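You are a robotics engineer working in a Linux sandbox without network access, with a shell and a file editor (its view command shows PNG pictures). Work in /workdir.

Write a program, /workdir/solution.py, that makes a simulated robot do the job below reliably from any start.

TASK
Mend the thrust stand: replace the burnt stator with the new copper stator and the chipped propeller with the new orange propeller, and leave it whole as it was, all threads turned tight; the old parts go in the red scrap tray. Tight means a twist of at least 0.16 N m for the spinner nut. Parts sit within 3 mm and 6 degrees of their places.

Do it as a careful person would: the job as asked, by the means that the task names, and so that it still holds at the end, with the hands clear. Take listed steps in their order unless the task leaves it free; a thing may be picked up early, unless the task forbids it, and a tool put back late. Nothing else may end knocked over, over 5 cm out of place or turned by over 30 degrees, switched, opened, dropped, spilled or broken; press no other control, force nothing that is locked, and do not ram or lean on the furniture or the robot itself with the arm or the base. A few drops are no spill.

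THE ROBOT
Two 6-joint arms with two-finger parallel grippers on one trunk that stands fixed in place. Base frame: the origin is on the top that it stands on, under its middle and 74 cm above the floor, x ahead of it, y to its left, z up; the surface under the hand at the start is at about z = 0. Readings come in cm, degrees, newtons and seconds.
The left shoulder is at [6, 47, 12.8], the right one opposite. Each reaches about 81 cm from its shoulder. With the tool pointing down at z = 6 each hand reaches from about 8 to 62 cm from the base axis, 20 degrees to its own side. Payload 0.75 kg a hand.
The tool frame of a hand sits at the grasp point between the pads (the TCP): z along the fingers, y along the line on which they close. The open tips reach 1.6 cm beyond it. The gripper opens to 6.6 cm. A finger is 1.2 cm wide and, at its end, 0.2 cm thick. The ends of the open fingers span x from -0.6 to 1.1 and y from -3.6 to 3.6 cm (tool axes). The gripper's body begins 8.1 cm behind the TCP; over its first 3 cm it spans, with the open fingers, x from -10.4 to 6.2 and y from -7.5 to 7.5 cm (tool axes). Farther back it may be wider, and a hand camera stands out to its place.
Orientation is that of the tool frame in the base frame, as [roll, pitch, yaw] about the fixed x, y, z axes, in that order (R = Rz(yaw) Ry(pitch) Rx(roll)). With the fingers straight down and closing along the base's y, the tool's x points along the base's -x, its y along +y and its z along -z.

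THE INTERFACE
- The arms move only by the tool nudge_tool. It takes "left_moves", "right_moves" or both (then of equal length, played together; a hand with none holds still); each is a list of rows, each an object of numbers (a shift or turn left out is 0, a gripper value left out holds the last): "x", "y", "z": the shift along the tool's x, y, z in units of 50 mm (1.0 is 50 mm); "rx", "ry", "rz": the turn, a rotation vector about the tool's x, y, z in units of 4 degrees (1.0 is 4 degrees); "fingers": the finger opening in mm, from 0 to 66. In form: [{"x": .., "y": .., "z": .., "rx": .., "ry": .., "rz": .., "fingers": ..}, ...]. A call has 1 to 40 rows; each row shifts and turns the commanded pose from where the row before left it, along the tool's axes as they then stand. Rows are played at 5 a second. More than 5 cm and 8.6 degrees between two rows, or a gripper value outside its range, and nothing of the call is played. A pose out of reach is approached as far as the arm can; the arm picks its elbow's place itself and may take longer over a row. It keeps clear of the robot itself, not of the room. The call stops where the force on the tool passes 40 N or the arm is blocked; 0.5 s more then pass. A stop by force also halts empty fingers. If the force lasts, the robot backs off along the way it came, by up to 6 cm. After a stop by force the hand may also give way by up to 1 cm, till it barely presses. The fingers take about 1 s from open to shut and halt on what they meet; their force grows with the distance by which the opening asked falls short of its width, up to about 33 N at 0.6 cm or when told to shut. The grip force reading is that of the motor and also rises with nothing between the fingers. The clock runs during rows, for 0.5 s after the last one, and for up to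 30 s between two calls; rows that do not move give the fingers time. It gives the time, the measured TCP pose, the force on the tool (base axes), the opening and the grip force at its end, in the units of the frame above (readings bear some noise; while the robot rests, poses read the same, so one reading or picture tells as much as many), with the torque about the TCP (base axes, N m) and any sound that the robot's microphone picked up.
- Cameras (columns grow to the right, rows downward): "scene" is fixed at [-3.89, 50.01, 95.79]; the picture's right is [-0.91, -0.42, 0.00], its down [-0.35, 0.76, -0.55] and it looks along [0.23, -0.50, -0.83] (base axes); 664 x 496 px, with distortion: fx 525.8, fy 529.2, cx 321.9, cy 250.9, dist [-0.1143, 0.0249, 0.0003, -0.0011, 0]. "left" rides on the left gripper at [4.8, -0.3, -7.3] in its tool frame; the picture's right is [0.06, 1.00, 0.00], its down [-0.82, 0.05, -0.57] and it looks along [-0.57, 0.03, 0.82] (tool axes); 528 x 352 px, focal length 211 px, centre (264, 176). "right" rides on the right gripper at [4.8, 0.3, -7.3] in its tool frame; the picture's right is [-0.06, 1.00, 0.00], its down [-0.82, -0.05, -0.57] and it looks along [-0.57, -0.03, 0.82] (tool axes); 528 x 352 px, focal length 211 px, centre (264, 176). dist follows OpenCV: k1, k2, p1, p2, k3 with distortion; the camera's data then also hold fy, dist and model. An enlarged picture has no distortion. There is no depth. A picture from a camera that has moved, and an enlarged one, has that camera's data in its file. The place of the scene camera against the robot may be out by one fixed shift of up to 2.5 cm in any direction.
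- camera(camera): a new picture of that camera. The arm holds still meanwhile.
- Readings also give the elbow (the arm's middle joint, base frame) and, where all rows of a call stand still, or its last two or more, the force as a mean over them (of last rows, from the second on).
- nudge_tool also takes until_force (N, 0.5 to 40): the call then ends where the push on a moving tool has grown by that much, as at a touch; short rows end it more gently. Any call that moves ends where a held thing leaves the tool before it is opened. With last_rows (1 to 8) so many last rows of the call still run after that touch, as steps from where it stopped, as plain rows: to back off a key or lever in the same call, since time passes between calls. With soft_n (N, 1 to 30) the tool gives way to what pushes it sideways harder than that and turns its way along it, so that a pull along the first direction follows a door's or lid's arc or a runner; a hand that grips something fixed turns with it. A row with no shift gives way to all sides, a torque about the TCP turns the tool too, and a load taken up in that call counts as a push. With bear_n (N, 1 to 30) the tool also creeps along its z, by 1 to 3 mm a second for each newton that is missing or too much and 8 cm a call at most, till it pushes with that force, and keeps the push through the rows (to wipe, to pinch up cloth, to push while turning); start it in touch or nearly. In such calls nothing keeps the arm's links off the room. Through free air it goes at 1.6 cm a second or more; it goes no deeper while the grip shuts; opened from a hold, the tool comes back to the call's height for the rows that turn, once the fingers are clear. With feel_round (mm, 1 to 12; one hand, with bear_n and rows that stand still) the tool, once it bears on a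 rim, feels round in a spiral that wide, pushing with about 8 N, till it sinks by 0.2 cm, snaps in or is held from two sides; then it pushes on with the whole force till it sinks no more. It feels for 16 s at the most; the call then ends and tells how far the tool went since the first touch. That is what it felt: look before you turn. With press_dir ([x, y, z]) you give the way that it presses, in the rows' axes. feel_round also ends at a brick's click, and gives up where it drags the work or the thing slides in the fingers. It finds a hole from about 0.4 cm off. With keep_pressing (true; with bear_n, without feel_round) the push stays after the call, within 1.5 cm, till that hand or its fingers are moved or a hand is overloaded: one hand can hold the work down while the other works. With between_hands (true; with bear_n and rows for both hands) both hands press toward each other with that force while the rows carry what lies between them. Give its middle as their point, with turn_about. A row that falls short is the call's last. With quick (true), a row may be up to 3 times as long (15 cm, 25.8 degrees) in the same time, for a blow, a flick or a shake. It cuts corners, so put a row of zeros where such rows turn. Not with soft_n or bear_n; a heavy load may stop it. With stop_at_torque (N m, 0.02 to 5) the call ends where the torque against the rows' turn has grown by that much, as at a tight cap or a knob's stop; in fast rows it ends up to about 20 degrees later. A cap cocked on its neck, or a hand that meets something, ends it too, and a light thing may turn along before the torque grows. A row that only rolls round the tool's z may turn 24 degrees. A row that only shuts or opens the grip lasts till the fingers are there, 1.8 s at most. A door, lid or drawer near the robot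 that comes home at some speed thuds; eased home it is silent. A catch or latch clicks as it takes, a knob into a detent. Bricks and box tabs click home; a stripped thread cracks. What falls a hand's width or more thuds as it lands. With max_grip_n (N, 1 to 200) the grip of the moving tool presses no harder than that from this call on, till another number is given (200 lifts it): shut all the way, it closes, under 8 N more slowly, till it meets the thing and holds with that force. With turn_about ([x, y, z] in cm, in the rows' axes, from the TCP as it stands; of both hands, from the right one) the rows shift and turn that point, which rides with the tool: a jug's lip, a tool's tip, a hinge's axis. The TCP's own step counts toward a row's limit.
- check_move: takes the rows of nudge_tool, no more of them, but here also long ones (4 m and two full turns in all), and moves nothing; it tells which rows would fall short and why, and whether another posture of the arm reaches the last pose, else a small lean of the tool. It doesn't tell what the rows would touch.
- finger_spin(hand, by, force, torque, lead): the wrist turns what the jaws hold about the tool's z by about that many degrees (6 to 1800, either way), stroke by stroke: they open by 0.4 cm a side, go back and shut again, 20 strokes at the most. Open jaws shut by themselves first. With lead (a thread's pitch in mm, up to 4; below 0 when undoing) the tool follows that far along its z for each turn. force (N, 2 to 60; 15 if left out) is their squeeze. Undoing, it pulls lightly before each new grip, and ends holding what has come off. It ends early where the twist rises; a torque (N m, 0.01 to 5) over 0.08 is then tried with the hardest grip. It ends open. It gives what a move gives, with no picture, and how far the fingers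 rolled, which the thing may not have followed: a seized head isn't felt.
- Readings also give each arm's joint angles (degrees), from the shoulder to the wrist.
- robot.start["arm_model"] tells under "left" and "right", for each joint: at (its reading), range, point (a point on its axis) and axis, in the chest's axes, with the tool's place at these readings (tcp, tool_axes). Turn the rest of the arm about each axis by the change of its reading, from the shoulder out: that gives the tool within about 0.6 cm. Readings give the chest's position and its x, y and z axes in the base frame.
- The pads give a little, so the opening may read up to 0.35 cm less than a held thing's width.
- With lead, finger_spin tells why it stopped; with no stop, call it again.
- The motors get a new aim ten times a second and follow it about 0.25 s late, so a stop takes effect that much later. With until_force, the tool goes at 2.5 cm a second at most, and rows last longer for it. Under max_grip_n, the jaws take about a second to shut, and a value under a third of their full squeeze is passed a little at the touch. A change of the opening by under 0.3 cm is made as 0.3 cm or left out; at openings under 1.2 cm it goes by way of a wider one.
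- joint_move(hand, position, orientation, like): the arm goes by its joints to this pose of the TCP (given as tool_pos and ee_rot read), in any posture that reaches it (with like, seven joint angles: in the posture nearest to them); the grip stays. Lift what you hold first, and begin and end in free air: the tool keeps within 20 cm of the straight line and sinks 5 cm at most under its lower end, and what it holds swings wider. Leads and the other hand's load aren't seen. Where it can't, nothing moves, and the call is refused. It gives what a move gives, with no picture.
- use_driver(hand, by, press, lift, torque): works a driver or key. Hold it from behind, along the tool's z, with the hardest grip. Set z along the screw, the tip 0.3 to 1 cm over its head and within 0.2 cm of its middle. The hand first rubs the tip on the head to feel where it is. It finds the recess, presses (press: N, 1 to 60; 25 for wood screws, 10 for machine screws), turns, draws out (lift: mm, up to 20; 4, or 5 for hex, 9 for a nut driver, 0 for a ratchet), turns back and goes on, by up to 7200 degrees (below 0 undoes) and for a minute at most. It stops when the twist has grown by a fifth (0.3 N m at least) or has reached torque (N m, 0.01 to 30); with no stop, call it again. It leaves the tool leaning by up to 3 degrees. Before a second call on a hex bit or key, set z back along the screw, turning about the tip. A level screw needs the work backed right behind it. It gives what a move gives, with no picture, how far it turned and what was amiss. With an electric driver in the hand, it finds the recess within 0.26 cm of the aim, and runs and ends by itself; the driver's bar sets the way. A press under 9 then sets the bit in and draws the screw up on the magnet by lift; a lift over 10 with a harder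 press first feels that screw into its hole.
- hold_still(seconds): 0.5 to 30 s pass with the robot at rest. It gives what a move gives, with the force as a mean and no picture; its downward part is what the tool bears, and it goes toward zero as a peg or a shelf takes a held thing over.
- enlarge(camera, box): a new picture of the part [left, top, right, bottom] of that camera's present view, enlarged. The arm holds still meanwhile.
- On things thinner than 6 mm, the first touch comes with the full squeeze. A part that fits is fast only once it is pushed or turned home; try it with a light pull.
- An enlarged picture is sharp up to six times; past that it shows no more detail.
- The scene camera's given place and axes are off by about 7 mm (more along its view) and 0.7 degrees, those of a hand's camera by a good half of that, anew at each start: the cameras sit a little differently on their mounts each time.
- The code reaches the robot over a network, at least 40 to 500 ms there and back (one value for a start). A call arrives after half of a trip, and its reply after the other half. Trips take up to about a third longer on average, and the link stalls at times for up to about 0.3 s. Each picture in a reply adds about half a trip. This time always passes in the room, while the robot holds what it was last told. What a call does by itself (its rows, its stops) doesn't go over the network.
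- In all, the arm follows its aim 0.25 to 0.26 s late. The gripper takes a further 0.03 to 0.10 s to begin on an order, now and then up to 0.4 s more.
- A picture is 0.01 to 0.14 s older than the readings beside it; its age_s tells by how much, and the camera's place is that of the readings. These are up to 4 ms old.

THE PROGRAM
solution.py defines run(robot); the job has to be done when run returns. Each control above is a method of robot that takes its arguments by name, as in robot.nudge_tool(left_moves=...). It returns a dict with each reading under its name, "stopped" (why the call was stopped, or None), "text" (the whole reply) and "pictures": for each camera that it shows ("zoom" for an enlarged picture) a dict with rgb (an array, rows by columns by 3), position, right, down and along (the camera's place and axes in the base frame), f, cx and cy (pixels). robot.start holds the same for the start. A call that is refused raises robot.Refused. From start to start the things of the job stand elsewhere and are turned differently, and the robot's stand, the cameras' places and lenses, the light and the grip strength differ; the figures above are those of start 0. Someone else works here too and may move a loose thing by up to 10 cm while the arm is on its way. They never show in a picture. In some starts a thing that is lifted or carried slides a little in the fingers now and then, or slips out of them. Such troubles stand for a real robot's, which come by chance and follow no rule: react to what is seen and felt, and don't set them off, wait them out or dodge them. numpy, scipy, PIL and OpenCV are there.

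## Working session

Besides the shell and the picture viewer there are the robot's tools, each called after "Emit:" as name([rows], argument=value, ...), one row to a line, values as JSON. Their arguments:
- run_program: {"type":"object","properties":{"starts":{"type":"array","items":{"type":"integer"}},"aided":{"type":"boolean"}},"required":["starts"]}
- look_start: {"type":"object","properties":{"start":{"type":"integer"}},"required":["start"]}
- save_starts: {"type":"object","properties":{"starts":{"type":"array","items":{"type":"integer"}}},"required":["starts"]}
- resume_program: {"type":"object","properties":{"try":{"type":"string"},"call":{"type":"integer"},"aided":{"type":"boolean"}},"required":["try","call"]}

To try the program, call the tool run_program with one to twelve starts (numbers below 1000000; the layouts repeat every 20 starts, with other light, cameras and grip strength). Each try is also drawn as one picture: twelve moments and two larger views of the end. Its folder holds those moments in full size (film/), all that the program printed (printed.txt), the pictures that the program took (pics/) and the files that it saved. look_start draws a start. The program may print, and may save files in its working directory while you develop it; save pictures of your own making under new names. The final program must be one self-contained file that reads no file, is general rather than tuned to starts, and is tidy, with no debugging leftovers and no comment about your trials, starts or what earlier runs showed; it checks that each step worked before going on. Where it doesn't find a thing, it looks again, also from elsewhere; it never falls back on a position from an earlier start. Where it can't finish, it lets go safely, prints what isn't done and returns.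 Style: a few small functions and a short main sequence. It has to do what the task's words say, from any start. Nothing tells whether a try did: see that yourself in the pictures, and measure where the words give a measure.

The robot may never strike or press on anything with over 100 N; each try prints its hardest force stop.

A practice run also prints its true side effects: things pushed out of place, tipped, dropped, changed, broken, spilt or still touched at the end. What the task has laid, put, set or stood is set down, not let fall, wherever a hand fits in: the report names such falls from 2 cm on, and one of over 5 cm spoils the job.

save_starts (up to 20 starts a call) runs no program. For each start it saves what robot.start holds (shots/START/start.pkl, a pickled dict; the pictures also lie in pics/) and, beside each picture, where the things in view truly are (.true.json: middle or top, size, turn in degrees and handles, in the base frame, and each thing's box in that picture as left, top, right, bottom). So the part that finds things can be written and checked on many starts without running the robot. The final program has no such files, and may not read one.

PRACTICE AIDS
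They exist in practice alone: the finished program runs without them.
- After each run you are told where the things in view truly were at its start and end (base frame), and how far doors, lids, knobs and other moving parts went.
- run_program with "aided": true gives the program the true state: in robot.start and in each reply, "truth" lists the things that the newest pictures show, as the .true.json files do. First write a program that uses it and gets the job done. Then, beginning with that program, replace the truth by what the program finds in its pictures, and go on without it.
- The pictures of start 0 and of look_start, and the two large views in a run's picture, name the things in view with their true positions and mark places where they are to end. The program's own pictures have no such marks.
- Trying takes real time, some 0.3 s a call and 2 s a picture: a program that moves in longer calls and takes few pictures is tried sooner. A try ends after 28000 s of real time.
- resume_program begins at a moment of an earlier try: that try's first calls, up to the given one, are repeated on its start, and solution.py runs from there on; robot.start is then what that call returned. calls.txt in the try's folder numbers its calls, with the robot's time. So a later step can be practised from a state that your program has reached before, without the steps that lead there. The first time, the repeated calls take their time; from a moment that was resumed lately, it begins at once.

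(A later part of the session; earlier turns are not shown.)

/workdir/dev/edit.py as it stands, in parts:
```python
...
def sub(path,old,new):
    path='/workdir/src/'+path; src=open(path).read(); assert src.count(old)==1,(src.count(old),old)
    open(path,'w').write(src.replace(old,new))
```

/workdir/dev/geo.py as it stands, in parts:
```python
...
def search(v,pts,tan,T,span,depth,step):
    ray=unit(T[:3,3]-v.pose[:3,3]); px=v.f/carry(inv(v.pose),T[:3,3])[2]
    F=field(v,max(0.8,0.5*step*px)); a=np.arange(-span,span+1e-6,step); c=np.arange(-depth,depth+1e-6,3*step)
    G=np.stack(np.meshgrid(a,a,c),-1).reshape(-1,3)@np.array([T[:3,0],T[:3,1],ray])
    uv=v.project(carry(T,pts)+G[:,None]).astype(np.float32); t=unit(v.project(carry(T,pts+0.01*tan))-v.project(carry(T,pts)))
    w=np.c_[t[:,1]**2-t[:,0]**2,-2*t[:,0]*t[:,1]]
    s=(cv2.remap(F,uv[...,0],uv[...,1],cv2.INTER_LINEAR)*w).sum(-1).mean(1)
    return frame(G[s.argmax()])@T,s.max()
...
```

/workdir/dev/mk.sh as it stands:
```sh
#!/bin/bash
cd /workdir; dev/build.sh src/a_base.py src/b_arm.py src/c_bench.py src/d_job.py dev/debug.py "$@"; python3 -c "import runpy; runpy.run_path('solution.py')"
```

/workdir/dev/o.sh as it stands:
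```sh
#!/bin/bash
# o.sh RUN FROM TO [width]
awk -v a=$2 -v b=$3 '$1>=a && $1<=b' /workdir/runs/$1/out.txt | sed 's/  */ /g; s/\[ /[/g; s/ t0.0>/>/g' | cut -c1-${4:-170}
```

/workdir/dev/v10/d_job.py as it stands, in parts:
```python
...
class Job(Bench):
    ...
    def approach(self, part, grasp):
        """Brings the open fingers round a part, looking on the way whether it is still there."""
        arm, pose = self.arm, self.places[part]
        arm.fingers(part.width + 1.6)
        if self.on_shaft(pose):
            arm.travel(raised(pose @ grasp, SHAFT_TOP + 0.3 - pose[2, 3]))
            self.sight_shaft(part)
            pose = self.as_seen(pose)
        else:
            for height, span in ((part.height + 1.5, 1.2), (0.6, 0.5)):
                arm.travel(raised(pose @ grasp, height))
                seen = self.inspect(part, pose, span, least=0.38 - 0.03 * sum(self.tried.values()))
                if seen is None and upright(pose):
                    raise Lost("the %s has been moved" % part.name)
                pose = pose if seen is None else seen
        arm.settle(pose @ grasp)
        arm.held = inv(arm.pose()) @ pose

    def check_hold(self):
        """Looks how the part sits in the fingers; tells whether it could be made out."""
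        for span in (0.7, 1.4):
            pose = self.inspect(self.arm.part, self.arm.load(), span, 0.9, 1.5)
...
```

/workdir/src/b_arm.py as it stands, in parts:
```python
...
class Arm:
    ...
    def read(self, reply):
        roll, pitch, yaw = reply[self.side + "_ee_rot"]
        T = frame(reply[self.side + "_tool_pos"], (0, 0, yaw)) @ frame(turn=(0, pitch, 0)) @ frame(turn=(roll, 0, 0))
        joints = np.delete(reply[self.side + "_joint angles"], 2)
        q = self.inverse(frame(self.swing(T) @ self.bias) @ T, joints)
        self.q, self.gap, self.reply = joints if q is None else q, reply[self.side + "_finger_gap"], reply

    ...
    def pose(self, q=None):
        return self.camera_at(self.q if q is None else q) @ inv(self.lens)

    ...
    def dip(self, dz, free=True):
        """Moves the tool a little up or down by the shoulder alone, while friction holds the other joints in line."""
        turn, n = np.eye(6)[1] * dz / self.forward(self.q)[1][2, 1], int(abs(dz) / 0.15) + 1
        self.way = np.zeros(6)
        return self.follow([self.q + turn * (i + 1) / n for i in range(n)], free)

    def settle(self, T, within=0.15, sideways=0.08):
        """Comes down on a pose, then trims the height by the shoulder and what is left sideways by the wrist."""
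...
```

Emit:
run_program(starts=[210,5058,5109,5069,5142,5134,5114,5055,5113,5106,5078,5061], aided=true)

```text
start 210: the program ran to its end; ended at 1067 s after 578 calls; force stops 0; side effects: none; picture: runs/049_start210/film.png
truly, at the start (base frame, cm): new copper stator middle [15.7, -11.7, 1.2], turned -22.0 degrees; motor bell middle [30.0, -8.0, 8.5], turned -90.0 degrees; knurled drive hub middle [30.0, -8.0, 10.7], turned -90.0 degrees; new orange propeller middle [40.4, -37.2, 0.6], turned 168.0 degrees; red prop washer middle [30.0, -8.0, 12.8], turned -90.0 degrees; spinner nut middle [30.0, -8.0, 14.9], turned -90.0 degrees; burnt stator middle [30.0, -8.0, 7.8], turned -90.0 degrees; chipped propeller middle [30.0, -8.0, 11.9], turned -90.0 degrees; red scrap tray top [26.4, 26.2, 0.4], turned -91.0 degrees; red scrap tray middle [26.4, 26.2, 1.5], turned -91.0 degrees; thrust stand leaflet middle [63.4, -3.7, 13.3], turned -89.0 degrees
truly, at the end (base frame, cm): new copper stator middle [30.0, -8.0, 7.8], turned -30.0 degrees; motor bell middle [30.0, -8.0, 8.5], turned -90.0 degrees; knurled drive hub middle [30.0, -8.0, 10.7], turned -90.0 degrees; new orange propeller middle [30.0, -8.0, 11.9], turned -90.0 degrees; red prop washer middle [30.0, -8.0, 12.8], turned -89.0 degrees; spinner nut middle [30.0, -8.0, 14.9], turned -37.0 degrees; burnt stator middle [23.9, 26.0, 1.6], turned 1.0 degrees; chipped propeller middle [29.3, 26.1, 1.0], turned -84.0 degrees; red scrap tray top [26.4, 26.2, 0.4], turned -91.0 degrees; red scrap tray middle [26.4, 26.2, 1.5], turned -91.0 degrees
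   [call 204 nudge_tool stopped: stopped in row 7 (left hand): the held thing left the tool; the commanded pose is now the measured one]
Trying again: the chipped propeller has slipped from the fingers
   [call 566 nudge_tool stopped: stopped in row 36 (right hand): the torque grew by the amount asked; the commanded pose is now the measured one]
   [call 574 nudge_tool stopped: stopped in row 3 (right hand): the torque grew by the amount asked; the commanded pose is now the measured one]
The thrust stand is mended.

start 5058: the program ran to its end; ended at 993 s after 535 calls; force stops 0; side effects: none; picture: runs/049_start5058/film.png
truly, at the start (base frame, cm): new copper stator middle [9.8, -28.3, 1.2], turned 59.0 degrees; motor bell middle [30.0, -8.0, 8.5], turned -90.0 degrees; knurled drive hub middle [30.0, -8.0, 10.7], turned -90.0 degrees; new orange propeller middle [38.0, -24.4, 0.6], turned -133.0 degrees; red prop washer middle [30.0, -8.0, 12.8], turned -90.0 degrees; spinner nut middle [30.0, -8.0, 14.9], turned -90.0 degrees; burnt stator middle [30.0, -8.0, 7.8], turned -90.0 degrees; chipped propeller middle [30.0, -8.0, 11.9], turned -90.0 degrees; red scrap tray top [31.2, 28.0, 0.4], turned -79.0 degrees; red scrap tray middle [31.2, 28.0, 1.5], turned -79.0 degrees; thrust stand leaflet middle [64.1, -15.1, 13.3], turned -97.0 degrees
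truly, at the end (base frame, cm): new copper stator middle [30.0, -8.0, 7.8], turned 61.0 degrees; motor bell middle [30.0, -7.9, 8.5], turned -89.0 degrees; knurled drive hub middle [30.0, -8.0, 10.7], turned -90.0 degrees; new orange propeller middle [30.0, -8.0, 11.9], turned -91.0 degrees; red prop washer middle [30.0, -8.0, 12.8], turned -88.0 degrees; spinner nut middle [30.0, -8.0, 14.9], turned 41.0 degrees; burnt stator middle [33.8, 27.9, 1.6], turned 12.0 degrees; chipped propeller middle [28.3, 26.6, 1.0], turned -78.0 degrees; red scrap tray middle [31.2, 28.0, 1.5], turned -79.0 degrees; thrust stand leaflet middle [64.1, -15.1, 13.3], turned -97.0 degrees
   [call 522 nudge_tool stopped: stopped in row 38 (right hand): the torque grew by the amount asked; the commanded pose is now the measured one]
   [call 531 nudge_tool stopped: stopped in row 4 (right hand): the torque grew by the amount asked; the commanded pose is now the measured one]
The thrust stand is mended.

start 5109: the program ran to its end; ended at 1006 s after 526 calls; force stops 0; side effects: none; picture: runs/049_start5109/film.png
truly, at the start (base frame, cm): new copper stator middle [29.5, -27.5, 1.2], turned -164.0 degrees; motor bell middle [30.0, -8.0, 8.5], turned -90.0 degrees; knurled drive hub middle [30.0, -8.0, 10.7], turned -90.0 degrees; new orange propeller middle [40.7, -47.4, 0.6], turned -25.0 degrees; red prop washer middle [30.0, -8.0, 12.8], turned -90.0 degrees; spinner nut middle [30.0, -8.0, 14.9], turned -90.0 degrees; burnt stator middle [30.0, -8.0, 7.8], turned -90.0 degrees; chipped propeller middle [30.0, -8.0, 11.9], turned -90.0 degrees; red scrap tray top [33.7, 27.4, 0.4], turned -85.0 degrees; thrust stand leaflet middle [51.4, -16.7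, 13.3], turned -102.0 degrees; red scrap tray middle [33.7, 27.4, 1.5], turned -85.0 degrees
truly, at the end (base frame, cm): new copper stator middle [30.0, -8.0, 7.8], turned -150.0 degrees; motor bell middle [30.0, -8.0, 8.5], turned -90.0 degrees; knurled drive hub middle [30.0, -8.0, 10.7], turned -90.0 degrees; new orange propeller middle [29.9, -8.0, 11.9], turned 89.0 degrees; red prop washer middle [30.0, -8.0, 12.8], turned -91.0 degrees; spinner nut middle [30.0, -8.0, 14.9], turned 9.0 degrees; burnt stator middle [36.2, 27.3, 1.6], turned 5.0 degrees; chipped propeller middle [30.8, 26.7, 1.0], turned -86.0 degrees; red scrap tray top [33.7, 27.4, 0.4], turned -85.0 degrees; red scrap tray middle [33.7, 27.4, 1.5], turned -85.0 degrees; thrust stand leaflet middle [51.4, -16.7, 13.3], turned -102.0 degrees
   [call 512 nudge_tool stopped: stopped in row 35 (right hand): the torque grew by the amount asked; the commanded pose is now the measured one]
   [call 520 nudge_tool stopped: stopped in row 3 (right hand): the torque grew by the amount asked; the commanded pose is now the measured one]
The thrust stand is mended.

start 5069: the program ran to its end; ended at 1033 s after 597 calls; force stops 0; side effects: none; picture: runs/049_start5069/film.png
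truly, at the start (base frame, cm): new copper stator middle [29.5, -27.5, 1.2], turned -164.0 degrees; motor bell middle [30.0, -8.0, 8.5], turned -90.0 degrees; knurled drive hub middle [30.0, -8.0, 10.7], turned -90.0 degrees; new orange propeller middle [40.7, -47.4, 0.6], turned -25.0 degrees; red prop washer middle [30.0, -8.0, 12.8], turned -90.0 degrees; spinner nut middle [30.0, -8.0, 14.9], turned -90.0 degrees; burnt stator middle [30.0, -8.0, 7.8], turned -90.0 degrees; chipped propeller middle [30.0, -8.0, 11.9], turned -90.0 degrees; red scrap tray top [33.7, 27.4, 0.4], turned -85.0 degrees; thrust stand leaflet middle [51.4, -16.7, 13.3], turned -102.0 degrees; red scrap tray middle [33.7, 27.4, 1.5], turned -85.0 degrees
truly, at the end (base frame, cm): new copper stator middle [30.0, -8.0, 7.8], turned -150.0 degrees; motor bell middle [30.0, -7.9, 8.5], turned -89.0 degrees; knurled drive hub middle [30.0, -8.0, 10.7], turned -89.0 degrees; new orange propeller middle [30.0, -8.0, 11.9], turned 90.0 degrees; red prop washer middle [30.0, -8.1, 12.8], turned -89.0 degrees; spinner nut middle [30.0, -8.0, 14.9], turned 55.0 degrees; burnt stator middle [35.7, 27.4, 1.6], turned 5.0 degrees; chipped propeller middle [30.1, 26.8, 1.0], turned -85.0 degrees; red scrap tray top [33.7, 27.4, 0.4], turned -85.0 degrees; red scrap tray middle [33.7, 27.4, 1.5], turned -85.0 degrees; thrust stand leaflet middle [51.4, -16.7, 13.3], turned -102.0 degrees
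   [call 178 nudge_tool stopped: stopped in row 3 (right hand): the held thing left the tool; the commanded pose is now the measured one]
Trying again: the red prop washer has slipped from the fingers
   [call 584 nudge_tool stopped: stopped in row 17 (right hand): the torque grew by the amount asked; the commanded pose is now the measured one]
   [call 591 nudge_tool stopped: stopped in row 3 (right hand): the torque grew by the amount asked; the commanded pose is now the measured one]
The thrust stand is mended.

start 5142: the program ran to its end; ended at 1101 s after 579 calls; force stops 0; side effects: none; picture: runs/049_start5142/film.png
truly, at the start (base frame, cm): new copper stator middle [24.6, -16.5, 1.2], turned -163.0 degrees; motor bell middle [25.0, 2.0, 8.5], turned -90.0 degrees; knurled drive hub middle [25.0, 2.0, 10.7], turned -90.0 degrees; new orange propeller middle [27.2, -30.2, 0.6], turned 174.0 degrees; red prop washer middle [25.0, 2.0, 12.8], turned -90.0 degrees; spinner nut middle [25.0, 2.0, 14.9], turned -90.0 degrees; burnt stator middle [25.0, 2.0, 7.8], turned -90.0 degrees; chipped propeller middle [25.0, 2.0, 11.9], turned -90.0 degrees; red scrap tray top [30.5, 29.5, 0.4], turned -91.0 degrees; thrust stand leaflet middle [54.7, -8.5, 13.3], turned -88.0 degrees; red scrap tray middle [30.5, 29.5, 1.5], turned -91.0 degrees
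truly, at the end (base frame, cm): new copper stator middle [25.0, 2.0, 7.8], turned -150.0 degrees; motor bell middle [24.9, 2.0, 8.5], turned -91.0 degrees; knurled drive hub middle [25.0, 1.9, 10.7], turned -91.0 degrees; new orange propeller middle [25.0, 2.0, 11.9], turned -91.0 degrees; red prop washer middle [25.0, 2.0, 12.8], turned -96.0 degrees; spinner nut middle [25.0, 2.0, 14.9], turned -166.0 degrees; burnt stator middle [32.9, 28.9, 1.6], turned 0.0 degrees; chipped propeller middle [27.4, 29.0, 1.0], turned -90.0 degrees; red scrap tray top [30.5, 29.5, 0.4], turned -91.0 degrees; red scrap tray middle [30.5, 29.5, 1.5], turned -91.0 degrees; thrust stand leaflet middle [54.7, -8.5, 13.3], turned -88.0 degrees
   [call 568 nudge_tool stopped: stopped in row 30 (left hand): the torque grew by the amount asked; the commanded pose is now the measured one]
   [call 575 nudge_tool stopped: stopped in row 3 (left hand): the torque grew by the amount asked; the commanded pose is now the measured one]
The thrust stand is mended.

start 5134: the program ran to its end; ended at 1208 s after 615 calls; force stops 0; side effects: none; picture: runs/049_start5134/film.png
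truly, at the start (base frame, cm): new copper stator middle [25.3, -18.8, 1.2], turned 27.0 degrees; motor bell middle [30.0, -3.0, 8.5], turned -90.0 degrees; knurled drive hub middle [30.0, -3.0, 10.7], turned -90.0 degrees; new orange propeller middle [20.1, -41.0, 0.6], turned 73.0 degrees; red prop washer middle [30.0, -3.0, 12.8], turned -90.0 degrees; spinner nut middle [30.0, -3.0, 14.9], turned -90.0 degrees; burnt stator middle [30.0, -3.0, 7.8], turned -90.0 degrees; chipped propeller middle [30.0, -3.0, 11.9], turned -90.0 degrees; red scrap tray top [38.1, 28.8, 0.4], turned -86.0 degrees; red scrap tray middle [38.1, 28.8, 1.5], turned -86.0 degrees; thrust stand leaflet middle [59.0, -14.7, 13.3], turned -79.0 degrees
truly, at the end (base frame, cm): new copper stator middle [30.0, -3.0, 7.8], turned 30.0 degrees; motor bell middle [30.0, -3.0, 8.5], turned -89.0 degrees; knurled drive hub middle [30.0, -2.9, 10.7], turned -77.0 degrees; new orange propeller middle [30.0, -2.9, 11.9], turned -91.0 degrees; red prop washer middle [30.0, -2.9, 12.8], turned -91.0 degrees; spinner nut middle [30.0, -3.0, 14.9], turned -120.0 degrees; burnt stator middle [40.6, 28.8, 1.6], turned 3.0 degrees; chipped propeller middle [35.0, 28.3, 1.0], turned -89.0 degrees; red scrap tray top [38.1, 28.8, 0.4], turned -86.0 degrees; red scrap tray middle [38.1, 28.8, 1.5], turned -86.0 degrees; thrust stand leaflet middle [59.0, -14.7, 13.3], turned -79.0 degrees
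Trying again: the spinner nut has been moved
   [call 602 nudge_tool stopped: stopped in row 21 (right hand): the torque grew by the amount asked; the commanded pose is now the measured one]
   [call 611 nudge_tool stopped: stopped in row 3 (right hand): the torque grew by the amount asked; the commanded pose is now the measured one]
The thrust stand is mended.

start 5114: the program ran to its end; ended at 1010 s after 574 calls; force stops 0; side effects: none; picture: runs/049_start5114/film.png
truly, at the start (base frame, cm): new copper stator middle [25.3, -18.8, 1.2], turned 27.0 degrees; motor bell middle [30.0, -3.0, 8.5], turned -90.0 degrees; knurled drive hub middle [30.0, -3.0, 10.7], turned -90.0 degrees; new orange propeller middle [20.1, -41.0, 0.6], turned 73.0 degrees; red prop washer middle [30.0, -3.0, 12.8], turned -90.0 degrees; spinner nut middle [30.0, -3.0, 14.9], turned -90.0 degrees; burnt stator middle [30.0, -3.0, 7.8], turned -90.0 degrees; chipped propeller middle [30.0, -3.0, 11.9], turned -90.0 degrees; red scrap tray top [38.1, 28.8, 0.4], turned -86.0 degrees; red scrap tray middle [38.1, 28.8, 1.5], turned -86.0 degrees; thrust stand leaflet middle [59.0, -14.7, 13.3], turned -79.0 degrees
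truly, at the end (base frame, cm): new copper stator middle [30.0, -3.0, 7.8], turned 30.0 degrees; motor bell middle [30.0, -3.0, 8.5], turned -89.0 degrees; knurled drive hub middle [30.0, -3.1, 10.7], turned -90.0 degrees; new orange propeller middle [30.0, -3.1, 11.9], turned -90.0 degrees; red prop washer middle [30.0, -3.0, 12.8], turned -90.0 degrees; spinner nut middle [30.0, -3.0, 14.9], turned 20.0 degrees; burnt stator middle [40.2, 28.7, 1.6], turned 4.0 degrees; chipped propeller middle [34.6, 28.3, 1.0], turned -84.0 degrees; red scrap tray top [38.1, 28.8, 0.4], turned -86.0 degrees; red scrap tray middle [38.1, 28.8, 1.5], turned -86.0 degrees; thrust stand leaflet middle [59.0, -14.7, 13.3], turned -79.0 degrees
   [call 564 nudge_tool stopped: stopped in row 18 (right hand): the torque grew by the amount asked; the commanded pose is now the measured one]
   [call 570 nudge_tool stopped: stopped in row 3 (right hand): the torque grew by the amount asked; the commanded pose is now the measured one]
The thrust stand is mended.

start 5055: the program ran to its end; ended at 1152 s after 550 calls; force stops 0; side effects: none; picture: runs/049_start5055/film.png
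truly, at the start (base frame, cm): new copper stator middle [18.5, -13.0, 1.2], turned 28.0 degrees; motor bell middle [30.0, -8.0, 8.5], turned -90.0 degrees; knurled drive hub middle [30.0, -8.0, 10.7], turned -90.0 degrees; new orange propeller middle [29.8, -41.6, 0.6], turned -5.0 degrees; red prop washer middle [30.0, -8.0, 12.8], turned -90.0 degrees; spinner nut middle [30.0, -8.0, 14.9], turned -90.0 degrees; burnt stator middle [30.0, -8.0, 7.8], turned -90.0 degrees; chipped propeller middle [30.0, -8.0, 11.9], turned -90.0 degrees; red scrap tray top [35.4, 20.8, 0.4], turned -68.0 degrees; red scrap tray middle [35.4, 20.8, 1.5], turned -68.0 degrees; thrust stand leaflet middle [62.6, -4.4, 13.3], turned -94.0 degrees
truly, at the end (base frame, cm): new copper stator middle [30.0, -8.0, 7.8], turned 30.0 degrees; motor bell middle [30.1, -8.0, 8.5], turned -88.0 degrees; knurled drive hub middle [30.0, -8.0, 10.7], turned -90.0 degrees; new orange propeller middle [30.0, -8.0, 11.9], turned 89.0 degrees; red prop washer middle [30.0, -8.0, 12.8], turned -69.0 degrees; spinner nut middle [30.0, -8.0, 14.9], turned 143.0 degrees; burnt stator middle [37.5, 21.6, 1.6], turned 22.0 degrees; chipped propeller middle [32.5, 19.5, 1.0], turned 112.0 degrees; red scrap tray top [35.4, 20.8, 0.4], turned -68.0 degrees; red scrap tray middle [35.4, 20.8, 1.5], turned -68.0 degrees
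   [call 535 nudge_tool stopped: stopped in row 36 (right hand): the torque grew by the amount asked; the commanded pose is now the measured one]
   [call 546 nudge_tool stopped: stopped in row 3 (right hand): the torque grew by the amount asked; the commanded pose is now the measured one]
The thrust stand is mended.

start 5113: the program ran to its end; ended at 1330 s after 670 calls; force stops 0; side effects: none; picture: runs/049_start5113/film.png
truly, at the start (base frame, cm): new copper stator middle [37.6, -31.9, 1.2], turned -149.0 degrees; motor bell middle [35.0, 2.0, 8.5], turned -90.0 degrees; knurled drive hub middle [35.0, 2.0, 10.7], turned -90.0 degrees; new orange propeller middle [10.2, -11.6, 0.6], turned -24.0 degrees; red prop washer middle [35.0, 2.0, 12.8], turned -90.0 degrees; spinner nut middle [35.0, 2.0, 14.9], turned -90.0 degrees; burnt stator middle [35.0, 2.0, 7.8], turned -90.0 degrees; chipped propeller middle [35.0, 2.0, 11.9], turned -90.0 degrees; red scrap tray top [33.3, 33.0, 0.4], turned -79.0 degrees; red scrap tray middle [33.3, 33.0, 1.5], turned -79.0 degrees; thrust stand leaflet middle [65.0, -1.3, 13.3], turned -87.0 degrees
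truly, at the end (base frame, cm): new copper stator middle [35.0, 2.0, 7.8], turned -150.0 degrees; motor bell middle [35.0, 2.0, 8.5], turned -88.0 degrees; knurled drive hub middle [35.0, 2.0, 10.7], turned -90.0 degrees; new orange propeller middle [34.9, 2.0, 11.9], turned -90.0 degrees; red prop washer middle [35.0, 2.0, 12.8], turned -90.0 degrees; spinner nut middle [35.0, 2.0, 14.9], turned 130.0 degrees; burnt stator middle [35.6, 33.0, 1.6], turned 10.0 degrees; chipped propeller middle [30.1, 32.4, 1.0], turned -79.0 degrees; red scrap tray top [33.3, 33.0, 0.4], turned -79.0 degrees; red scrap tray middle [33.3, 33.0, 1.5], turned -79.0 degrees
Trying again: the new copper stator has been moved
   [call 659 nudge_tool stopped: stopped in row 34 (left hand): the torque grew by the amount asked; the commanded pose is now the measured one]
   [call 666 nudge_tool stopped: stopped in row 3 (left hand): the torque grew by the amount asked; the commanded pose is now the measured one]
The thrust stand is mended.

start 5106: the program ran to its end; ended at 1014 s after 587 calls; force stops 1, the hardest at 40 N; side effects: none; picture: runs/049_start5106/film.png
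truly, at the start (base frame, cm): new copper stator middle [48.3, -30.6, 1.2], turned 60.0 degrees; motor bell middle [30.0, 2.0, 8.5], turned -90.0 degrees; knurled drive hub middle [30.0, 2.0, 10.7], turned -90.0 degrees; new orange propeller middle [41.8, -8.7, 0.6], turned 69.0 degrees; red prop washer middle [30.0, 2.0, 12.8], turned -90.0 degrees; spinner nut middle [30.0, 2.0, 14.9], turned -90.0 degrees; burnt stator middle [30.0, 2.0, 7.8], turned -90.0 degrees; chipped propeller middle [30.0, 2.0, 11.9], turned -90.0 degrees; red scrap tray top [31.5, 33.8, 0.4], turned -110.0 degrees; red scrap tray middle [31.5, 33.8, 1.5], turned -110.0 degrees; thrust stand leaflet middle [62.6, -2.8, 13.3], turned -91.0 degrees
truly, at the end (base frame, cm): new copper stator middle [30.0, 2.0, 7.8], turned 60.0 degrees; motor bell middle [30.1, 2.0, 8.5], turned -89.0 degrees; knurled drive hub middle [30.0, 2.0, 10.7], turned -102.0 degrees; new orange propeller middle [30.0, 1.9, 11.9], turned 89.0 degrees; red prop washer middle [30.0, 2.0, 12.8], turned -91.0 degrees; spinner nut middle [30.0, 2.0, 14.9], turned 148.0 degrees; burnt stator middle [28.8, 34.7, 1.6], turned -22.0 degrees; chipped propeller middle [33.8, 32.7, 1.0], turned -112.0 degrees; red scrap tray top [31.5, 33.8, 0.4], turned -110.0 degrees; red scrap tray middle [31.5, 33.8, 1.5], turned -110.0 degrees
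   [call 480 nudge_tool stopped: stopped in row 1 (left hand): the force on the tool passed its limit at 40 N (the readings are from after the stop); the commanded pose is now the measured one]
   [call 577 nudge_tool stopped: stopped in row 39 (left hand): the torque grew by the amount asked; the commanded pose is now the measured one]
   [call 583 nudge_tool stopped: stopped in row 3 (left hand): the torque grew by the amount asked; the commanded pose is now the measured one]
The thrust stand is mended.

start 5078: the program ran to its end; ended at 1000 s after 581 calls; force stops 0; side effects: none; picture: runs/049_start5078/film.png
truly, at the start (base frame, cm): new copper stator middle [9.8, -28.3, 1.2], turned 59.0 degrees; motor bell middle [30.0, -8.0, 8.5], turned -90.0 degrees; knurled drive hub middle [30.0, -8.0, 10.7], turned -90.0 degrees; new orange propeller middle [38.0, -24.4, 0.6], turned -133.0 degrees; red prop washer middle [30.0, -8.0, 12.8], turned -90.0 degrees; spinner nut middle [30.0, -8.0, 14.9], turned -90.0 degrees; burnt stator middle [30.0, -8.0, 7.8], turned -90.0 degrees; chipped propeller middle [30.0, -8.0, 11.9], turned -90.0 degrees; red scrap tray top [31.2, 28.0, 0.4], turned -79.0 degrees; red scrap tray middle [31.2, 28.0, 1.5], turned -79.0 degrees; thrust stand leaflet middle [64.1, -15.1, 13.3], turned -97.0 degrees
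truly, at the end (base frame, cm): new copper stator middle [30.0, -8.0, 7.8], turned 90.0 degrees; motor bell middle [30.0, -7.9, 8.5], turned -91.0 degrees; knurled drive hub middle [30.0, -8.0, 10.7], turned -90.0 degrees; new orange propeller middle [30.0, -8.0, 11.9], turned -91.0 degrees; red prop washer middle [29.9, -8.0, 12.8], turned -90.0 degrees; spinner nut middle [30.0, -8.0, 14.9], turned -85.0 degrees; burnt stator middle [33.5, 27.8, 1.6], turned 14.0 degrees; chipped propeller middle [28.1, 26.8, 1.0], turned -79.0 degrees; red scrap tray top [31.2, 28.0, 0.4], turned -79.0 degrees; red scrap tray middle [31.2, 28.0, 1.5], turned -79.0 degrees; thrust stand leaflet middle [64.1, -15.1, 13.3], turned -97.0 degrees
Trying again: the new copper stator has been moved
   [call 353 nudge_tool stopped: stopped in row 1 (right hand): the held thing left the tool; the commanded pose is now the measured one]
Trying again: the motor bell has slipped from the fingers
   [call 568 nudge_tool stopped: stopped in row 19 (right hand): the torque grew by the amount asked; the commanded pose is now the measured one]
   [call 577 nudge_tool stopped: stopped in row 3 (right hand): the torque grew by the amount asked; the commanded pose is now the measured one]
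The thrust stand is mended.

start 5061: the program ran to its end; ended at 1218 s after 628 calls; force stops 0; side effects: none; picture: runs/049_start5061/film.png
truly, at the start (base frame, cm): new copper stator middle [41.4, -34.5, 1.2], turned -23.0 degrees; motor bell middle [35.0, -3.0, 8.5], turned -90.0 degrees; knurled drive hub middle [35.0, -3.0, 10.7], turned -90.0 degrees; new orange propeller middle [16.7, -20.3, 0.6], turned -155.0 degrees; red prop washer middle [35.0, -3.0, 12.8], turned -90.0 degrees; spinner nut middle [35.0, -3.0, 14.9], turned -90.0 degrees; burnt stator middle [35.0, -3.0, 7.8], turned -90.0 degrees; chipped propeller middle [35.0, -3.0, 11.9], turned -90.0 degrees; red scrap tray top [30.3, 27.8, 0.4], turned -89.0 degrees; red scrap tray middle [30.3, 27.8, 1.5], turned -89.0 degrees
truly, at the end (base frame, cm): new copper stator middle [35.0, -3.0, 7.8], turned -151.0 degrees; motor bell middle [34.9, -3.0, 8.5], turned -90.0 degrees; knurled drive hub middle [35.1, -3.0, 10.7], turned 23.0 degrees; new orange propeller middle [35.1, -3.0, 11.9], turned -92.0 degrees; red prop washer middle [35.0, -3.0, 12.8], turned -90.0 degrees; spinner nut middle [35.0, -3.0, 14.9], turned 43.0 degrees; burnt stator middle [27.6, 28.1, 1.6], turned -2.0 degrees; chipped propeller middle [33.1, 27.8, 1.0], turned -90.0 degrees; red scrap tray top [30.3, 27.8, 0.4], turned -89.0 degrees; red scrap tray middle [30.3, 27.8, 1.5], turned -89.0 degrees; thrust stand leaflet middle [67.7, -14.5, 13.3], turned -85.0 degrees
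   [call 296 nudge_tool stopped: stopped in row 7 (right hand): the held thing left the tool; the commanded pose is now the measured one]
Trying again: the new copper stator has slipped from the fingers
   [call 616 nudge_tool stopped: stopped in row 38 (right hand): the torque grew by the amount asked; the commanded pose is now the measured one]
   [call 624 nudge_tool stopped: stopped in row 3 (right hand): the torque grew by the amount asked; the commanded pose is now the measured one]
The thrust stand is mended.
```

```bash
cd /workdir && dev/o.sh 049_start5106 462 500 200; sed -n '476,484p' runs/049_start5106/calls.txt | cut -c1-250
```

```text
 462 run_down <[32.14 2.84 11.30] 91.6> -> True [0.03 -0.02 -0.12]
 466 inspect new orange propeller <[31.94 2.71 11.30] 91.6> 0.500 0.500 -> <[31.97 2.68 11.27] 91.5> score 0.36 truth [30.00 1.90 11.35] yaw 89.0 tilt 0
 466 confirm_on_shaft new orange propeller -> True 
 466 slide_on -> True 
 466 > mount red prop washer t=
 466 plan red prop washer <[32.14 2.84 12.40] 1.6> (left, right) -> (left, <[0.25 0.00 1.85] -0.0>) 
 472 inspect red prop washer <[15.00 19.56 -0.09] 0.0> 1.200 -> <[15.24 19.40 -0.16] 0.0> score 0.72 truth [13.50 19.10 0.05] yaw -92.0 tilt 0
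 474 inspect red prop washer <[15.24 19.40 -0.16] 0.0> 0.500 -> <[15.23 19.38 -0.13] 0.0> score 0.76 truth [13.50 19.10 0.05] yaw -92.0 tilt 0
 479 settle <[15.48 19.38 1.72] -0.0> -> None miss [-0.06 0.05 -0.12] tilt 0.5 F [-0.8, 1.8, 20.7]
 481 shut_on red prop washer -> None at <[15.16 19.69 -0.03] 0.3 t0.4> gap 2.68 F [-0.1, 0.3, -0.7] M 0.07
 483 inspect red prop washer <[15.18 20.15 1.55] 0.5 t1.9> 0.700 0.900 1.500 -> <[15.14 20.18 1.57] 0.5 t1.9> score 0.74 truth [13.40 19.90 1.65] yaw -92.0 tilt 1
 483 > slide_on seat t=
 487 inspect red prop washer <[33.03 5.03 14.59] 1.3 t0.7> 0.700 0.900 1.500 -> <[33.01 4.99 14.55] 1.3 t0.7> score 0.73 truth [31.00 4.30 14.65] yaw -91.0 tilt 0
 488 sight_shaft -> True score 0.62 d [-0.09 -0.18 0.00]
 492 settle <[32.27 2.67 16.27] 1.8 t0.7> 0.250 0.060 -> None miss [0.01 0.00 -0.01] tilt 0.3 F [0.2, -1.6, 2.1]
 493 enter <[32.14 2.84 12.40] 1.6> 14.200 (0, 0, 0) -> True depth [0.05 -0.05 -1.00] F 2.5
 495 run_down <[32.14 2.84 12.40] 1.6> -> True [0.03 0.00 -0.04]
 498 inspect red prop washer <[32.05 2.66 12.40] 1.6> 0.500 0.500 -> <[32.11 2.68 12.39] 1.6> score 0.58 truth [30.00 2.00 12.45] yaw -91.0 tilt 0
 498 confirm_on_shaft red prop washer -> True 
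 498 slide_on -> True 
 498 > mount spinner nut t=
 498 plan spinner nut <[32.14 2.84 13.20] 1.6> (left) -> (left, <[-0.09 0.05 2.10] 150.0>) 
476 809.7 s nudge_tool
477 810.8 s nudge_tool
478 811.8 s nudge_tool
479 812.8 s nudge_tool
480 813.6 s nudge_tool
481 814.8 s nudge_tool
482 816.5 s nudge_tool
483 816.5 s enlarge
484 819.3 s nudge_tool
```

```bash
cd /workdir && python3 - <<'E'
import glob,re,numpy as np
rows=[]
for f in sorted(glob.glob('runs/0[234]*/out.txt')):
    L=open(f).read().split('\n')
    for i,l in enumerate(L[:-1]):
        m=re.search(r'settle <\[([^\]]*)\].*miss \[([^\]]*)\].*F \[([^\]]*)\]',l)
        n=re.search(r'shut_on (.*?) ->',L[i+1])
        if m and n:
            z=float(m[1].split()[2]); F=eval('['+m[3]+']')
            rows.append((n[1],z<6,F[2],f[5:-8],l.split()[0]))
for name in sorted({r[0] for r in rows}):
    for t in (True,False):
        F=np.array([r[2] for r in rows if r[0]==name and r[1]==t])
        if len(F): print(name,'table' if t else 'shaft',len(F),np.percentile(F,[0,5,50,95,99,100]).round(1))
print([r for r in rows if r[2]>12])
E
```

```text
burnt stator table 2 [1.6 1.7 2.9 4.1 4.2 4.2]
burnt stator shaft 103 [-3.6 -3.1 -0.7  2.8  3.6  3.9]
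chipped propeller table 3 [-2.5 -2.5 -2.2  2.9  3.4  3.5]
chipped propeller shaft 117 [-4.2 -3.1  0.3  2.8  3.2  4.1]
knurled drive hub table 94 [-5.9 -4.4  1.9  3.7  4.9  6.6]
knurled drive hub shaft 117 [-5.2 -3.1  0.8  3.6  4.2  4.7]
motor bell table 165 [-5.4 -4.4  0.9  3.9  4.3  4.7]
motor bell shaft 133 [-4.6 -3.4  0.3  3.6  4.   4.6]
new copper stator table 101 [-4.8 -3.9  1.8  4.1  4.7  4.9]
new copper stator shaft 1 [-2.9 -2.9 -2.9 -2.9 -2.9 -2.9]
new orange propeller table 94 [-5.6 -4.4  1.9  3.9  4.3  4.4]
new orange propeller shaft 10 [-3.3 -3.1  0.4  3.9  4.1  4.1]
red prop washer table 96 [-5.3 -4.4  2.6  4.2 15.6 20.7]
red prop washer shaft 119 [-4.1 -2.5  1.7  3.5  3.8  3.8]
spinner nut table 91 [-5.  -4.6  1.7  3.6  3.8  4. ]
spinner nut shaft 1717 [-5.6 -4.  -0.1  3.2  4.   5. ]
[('red prop washer', True, 15.3, '036_start199', '645'), ('red prop washer', True, 20.7, '049_start5106', '479'), ('red prop washer', True, 12.1, '049_start5114', '451')]
```

```bash
cd /workdir && python3 - <<'E'
import sys; sys.path.insert(0,'dev')
from edit import *
sub('d_job.py','''        arm.settle(pose @ grasp)
        arm.held = inv(arm.pose()) @ pose

    def check_hold''','''        arm.settle(pose @ grasp)
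        if arm.reply[arm.side + "_force"][2] > 9:  # the fingertips bear on something
            arm.dip(0.1)
        arm.held = inv(arm.pose()) @ pose

    def check_hold''')
E
mkdir -p dev/v11 && cp src/*.py dev/v11/ && cat src/a_base.py src/b_arm.py src/c_bench.py src/d_job.py > solution.py && awk 'length > 120 {print FILENAME": "FNR}' solution.py; python3 -m pyflakes solution.py 2>&1 | head; python3 - <<'E'
import ast,re,collections
s=open('/workdir/solution.py').read(); t=ast.parse(s)
names=set()
for n in ast.walk(t):
    if isinstance(n,(ast.FunctionDef,ast.ClassDef)): names.add(n.name)
    if isinstance(n,ast.Name) and isinstance(n.ctx,ast.Store): names.add(n.id)
    if isinstance(n,ast.Attribute) and isinstance(n.ctx,ast.Store): names.add(n.attr)
    if isinstance(n,ast.alias): names.add((n.asname or n.name))
    if isinstance(n,ast.arg): names.add(n.arg)
c=collections.Counter(re.findall(r'\w+',s)); print([n for n in names if c[n]<2])
print(re.findall(r'.*(?:truth|open\(|pickle|start \d|trial|debug).*',s))
E
wc -l solution.py
```

```text
python3.13: No module named pyflakes
['run']
[]
1434 solution.py
```

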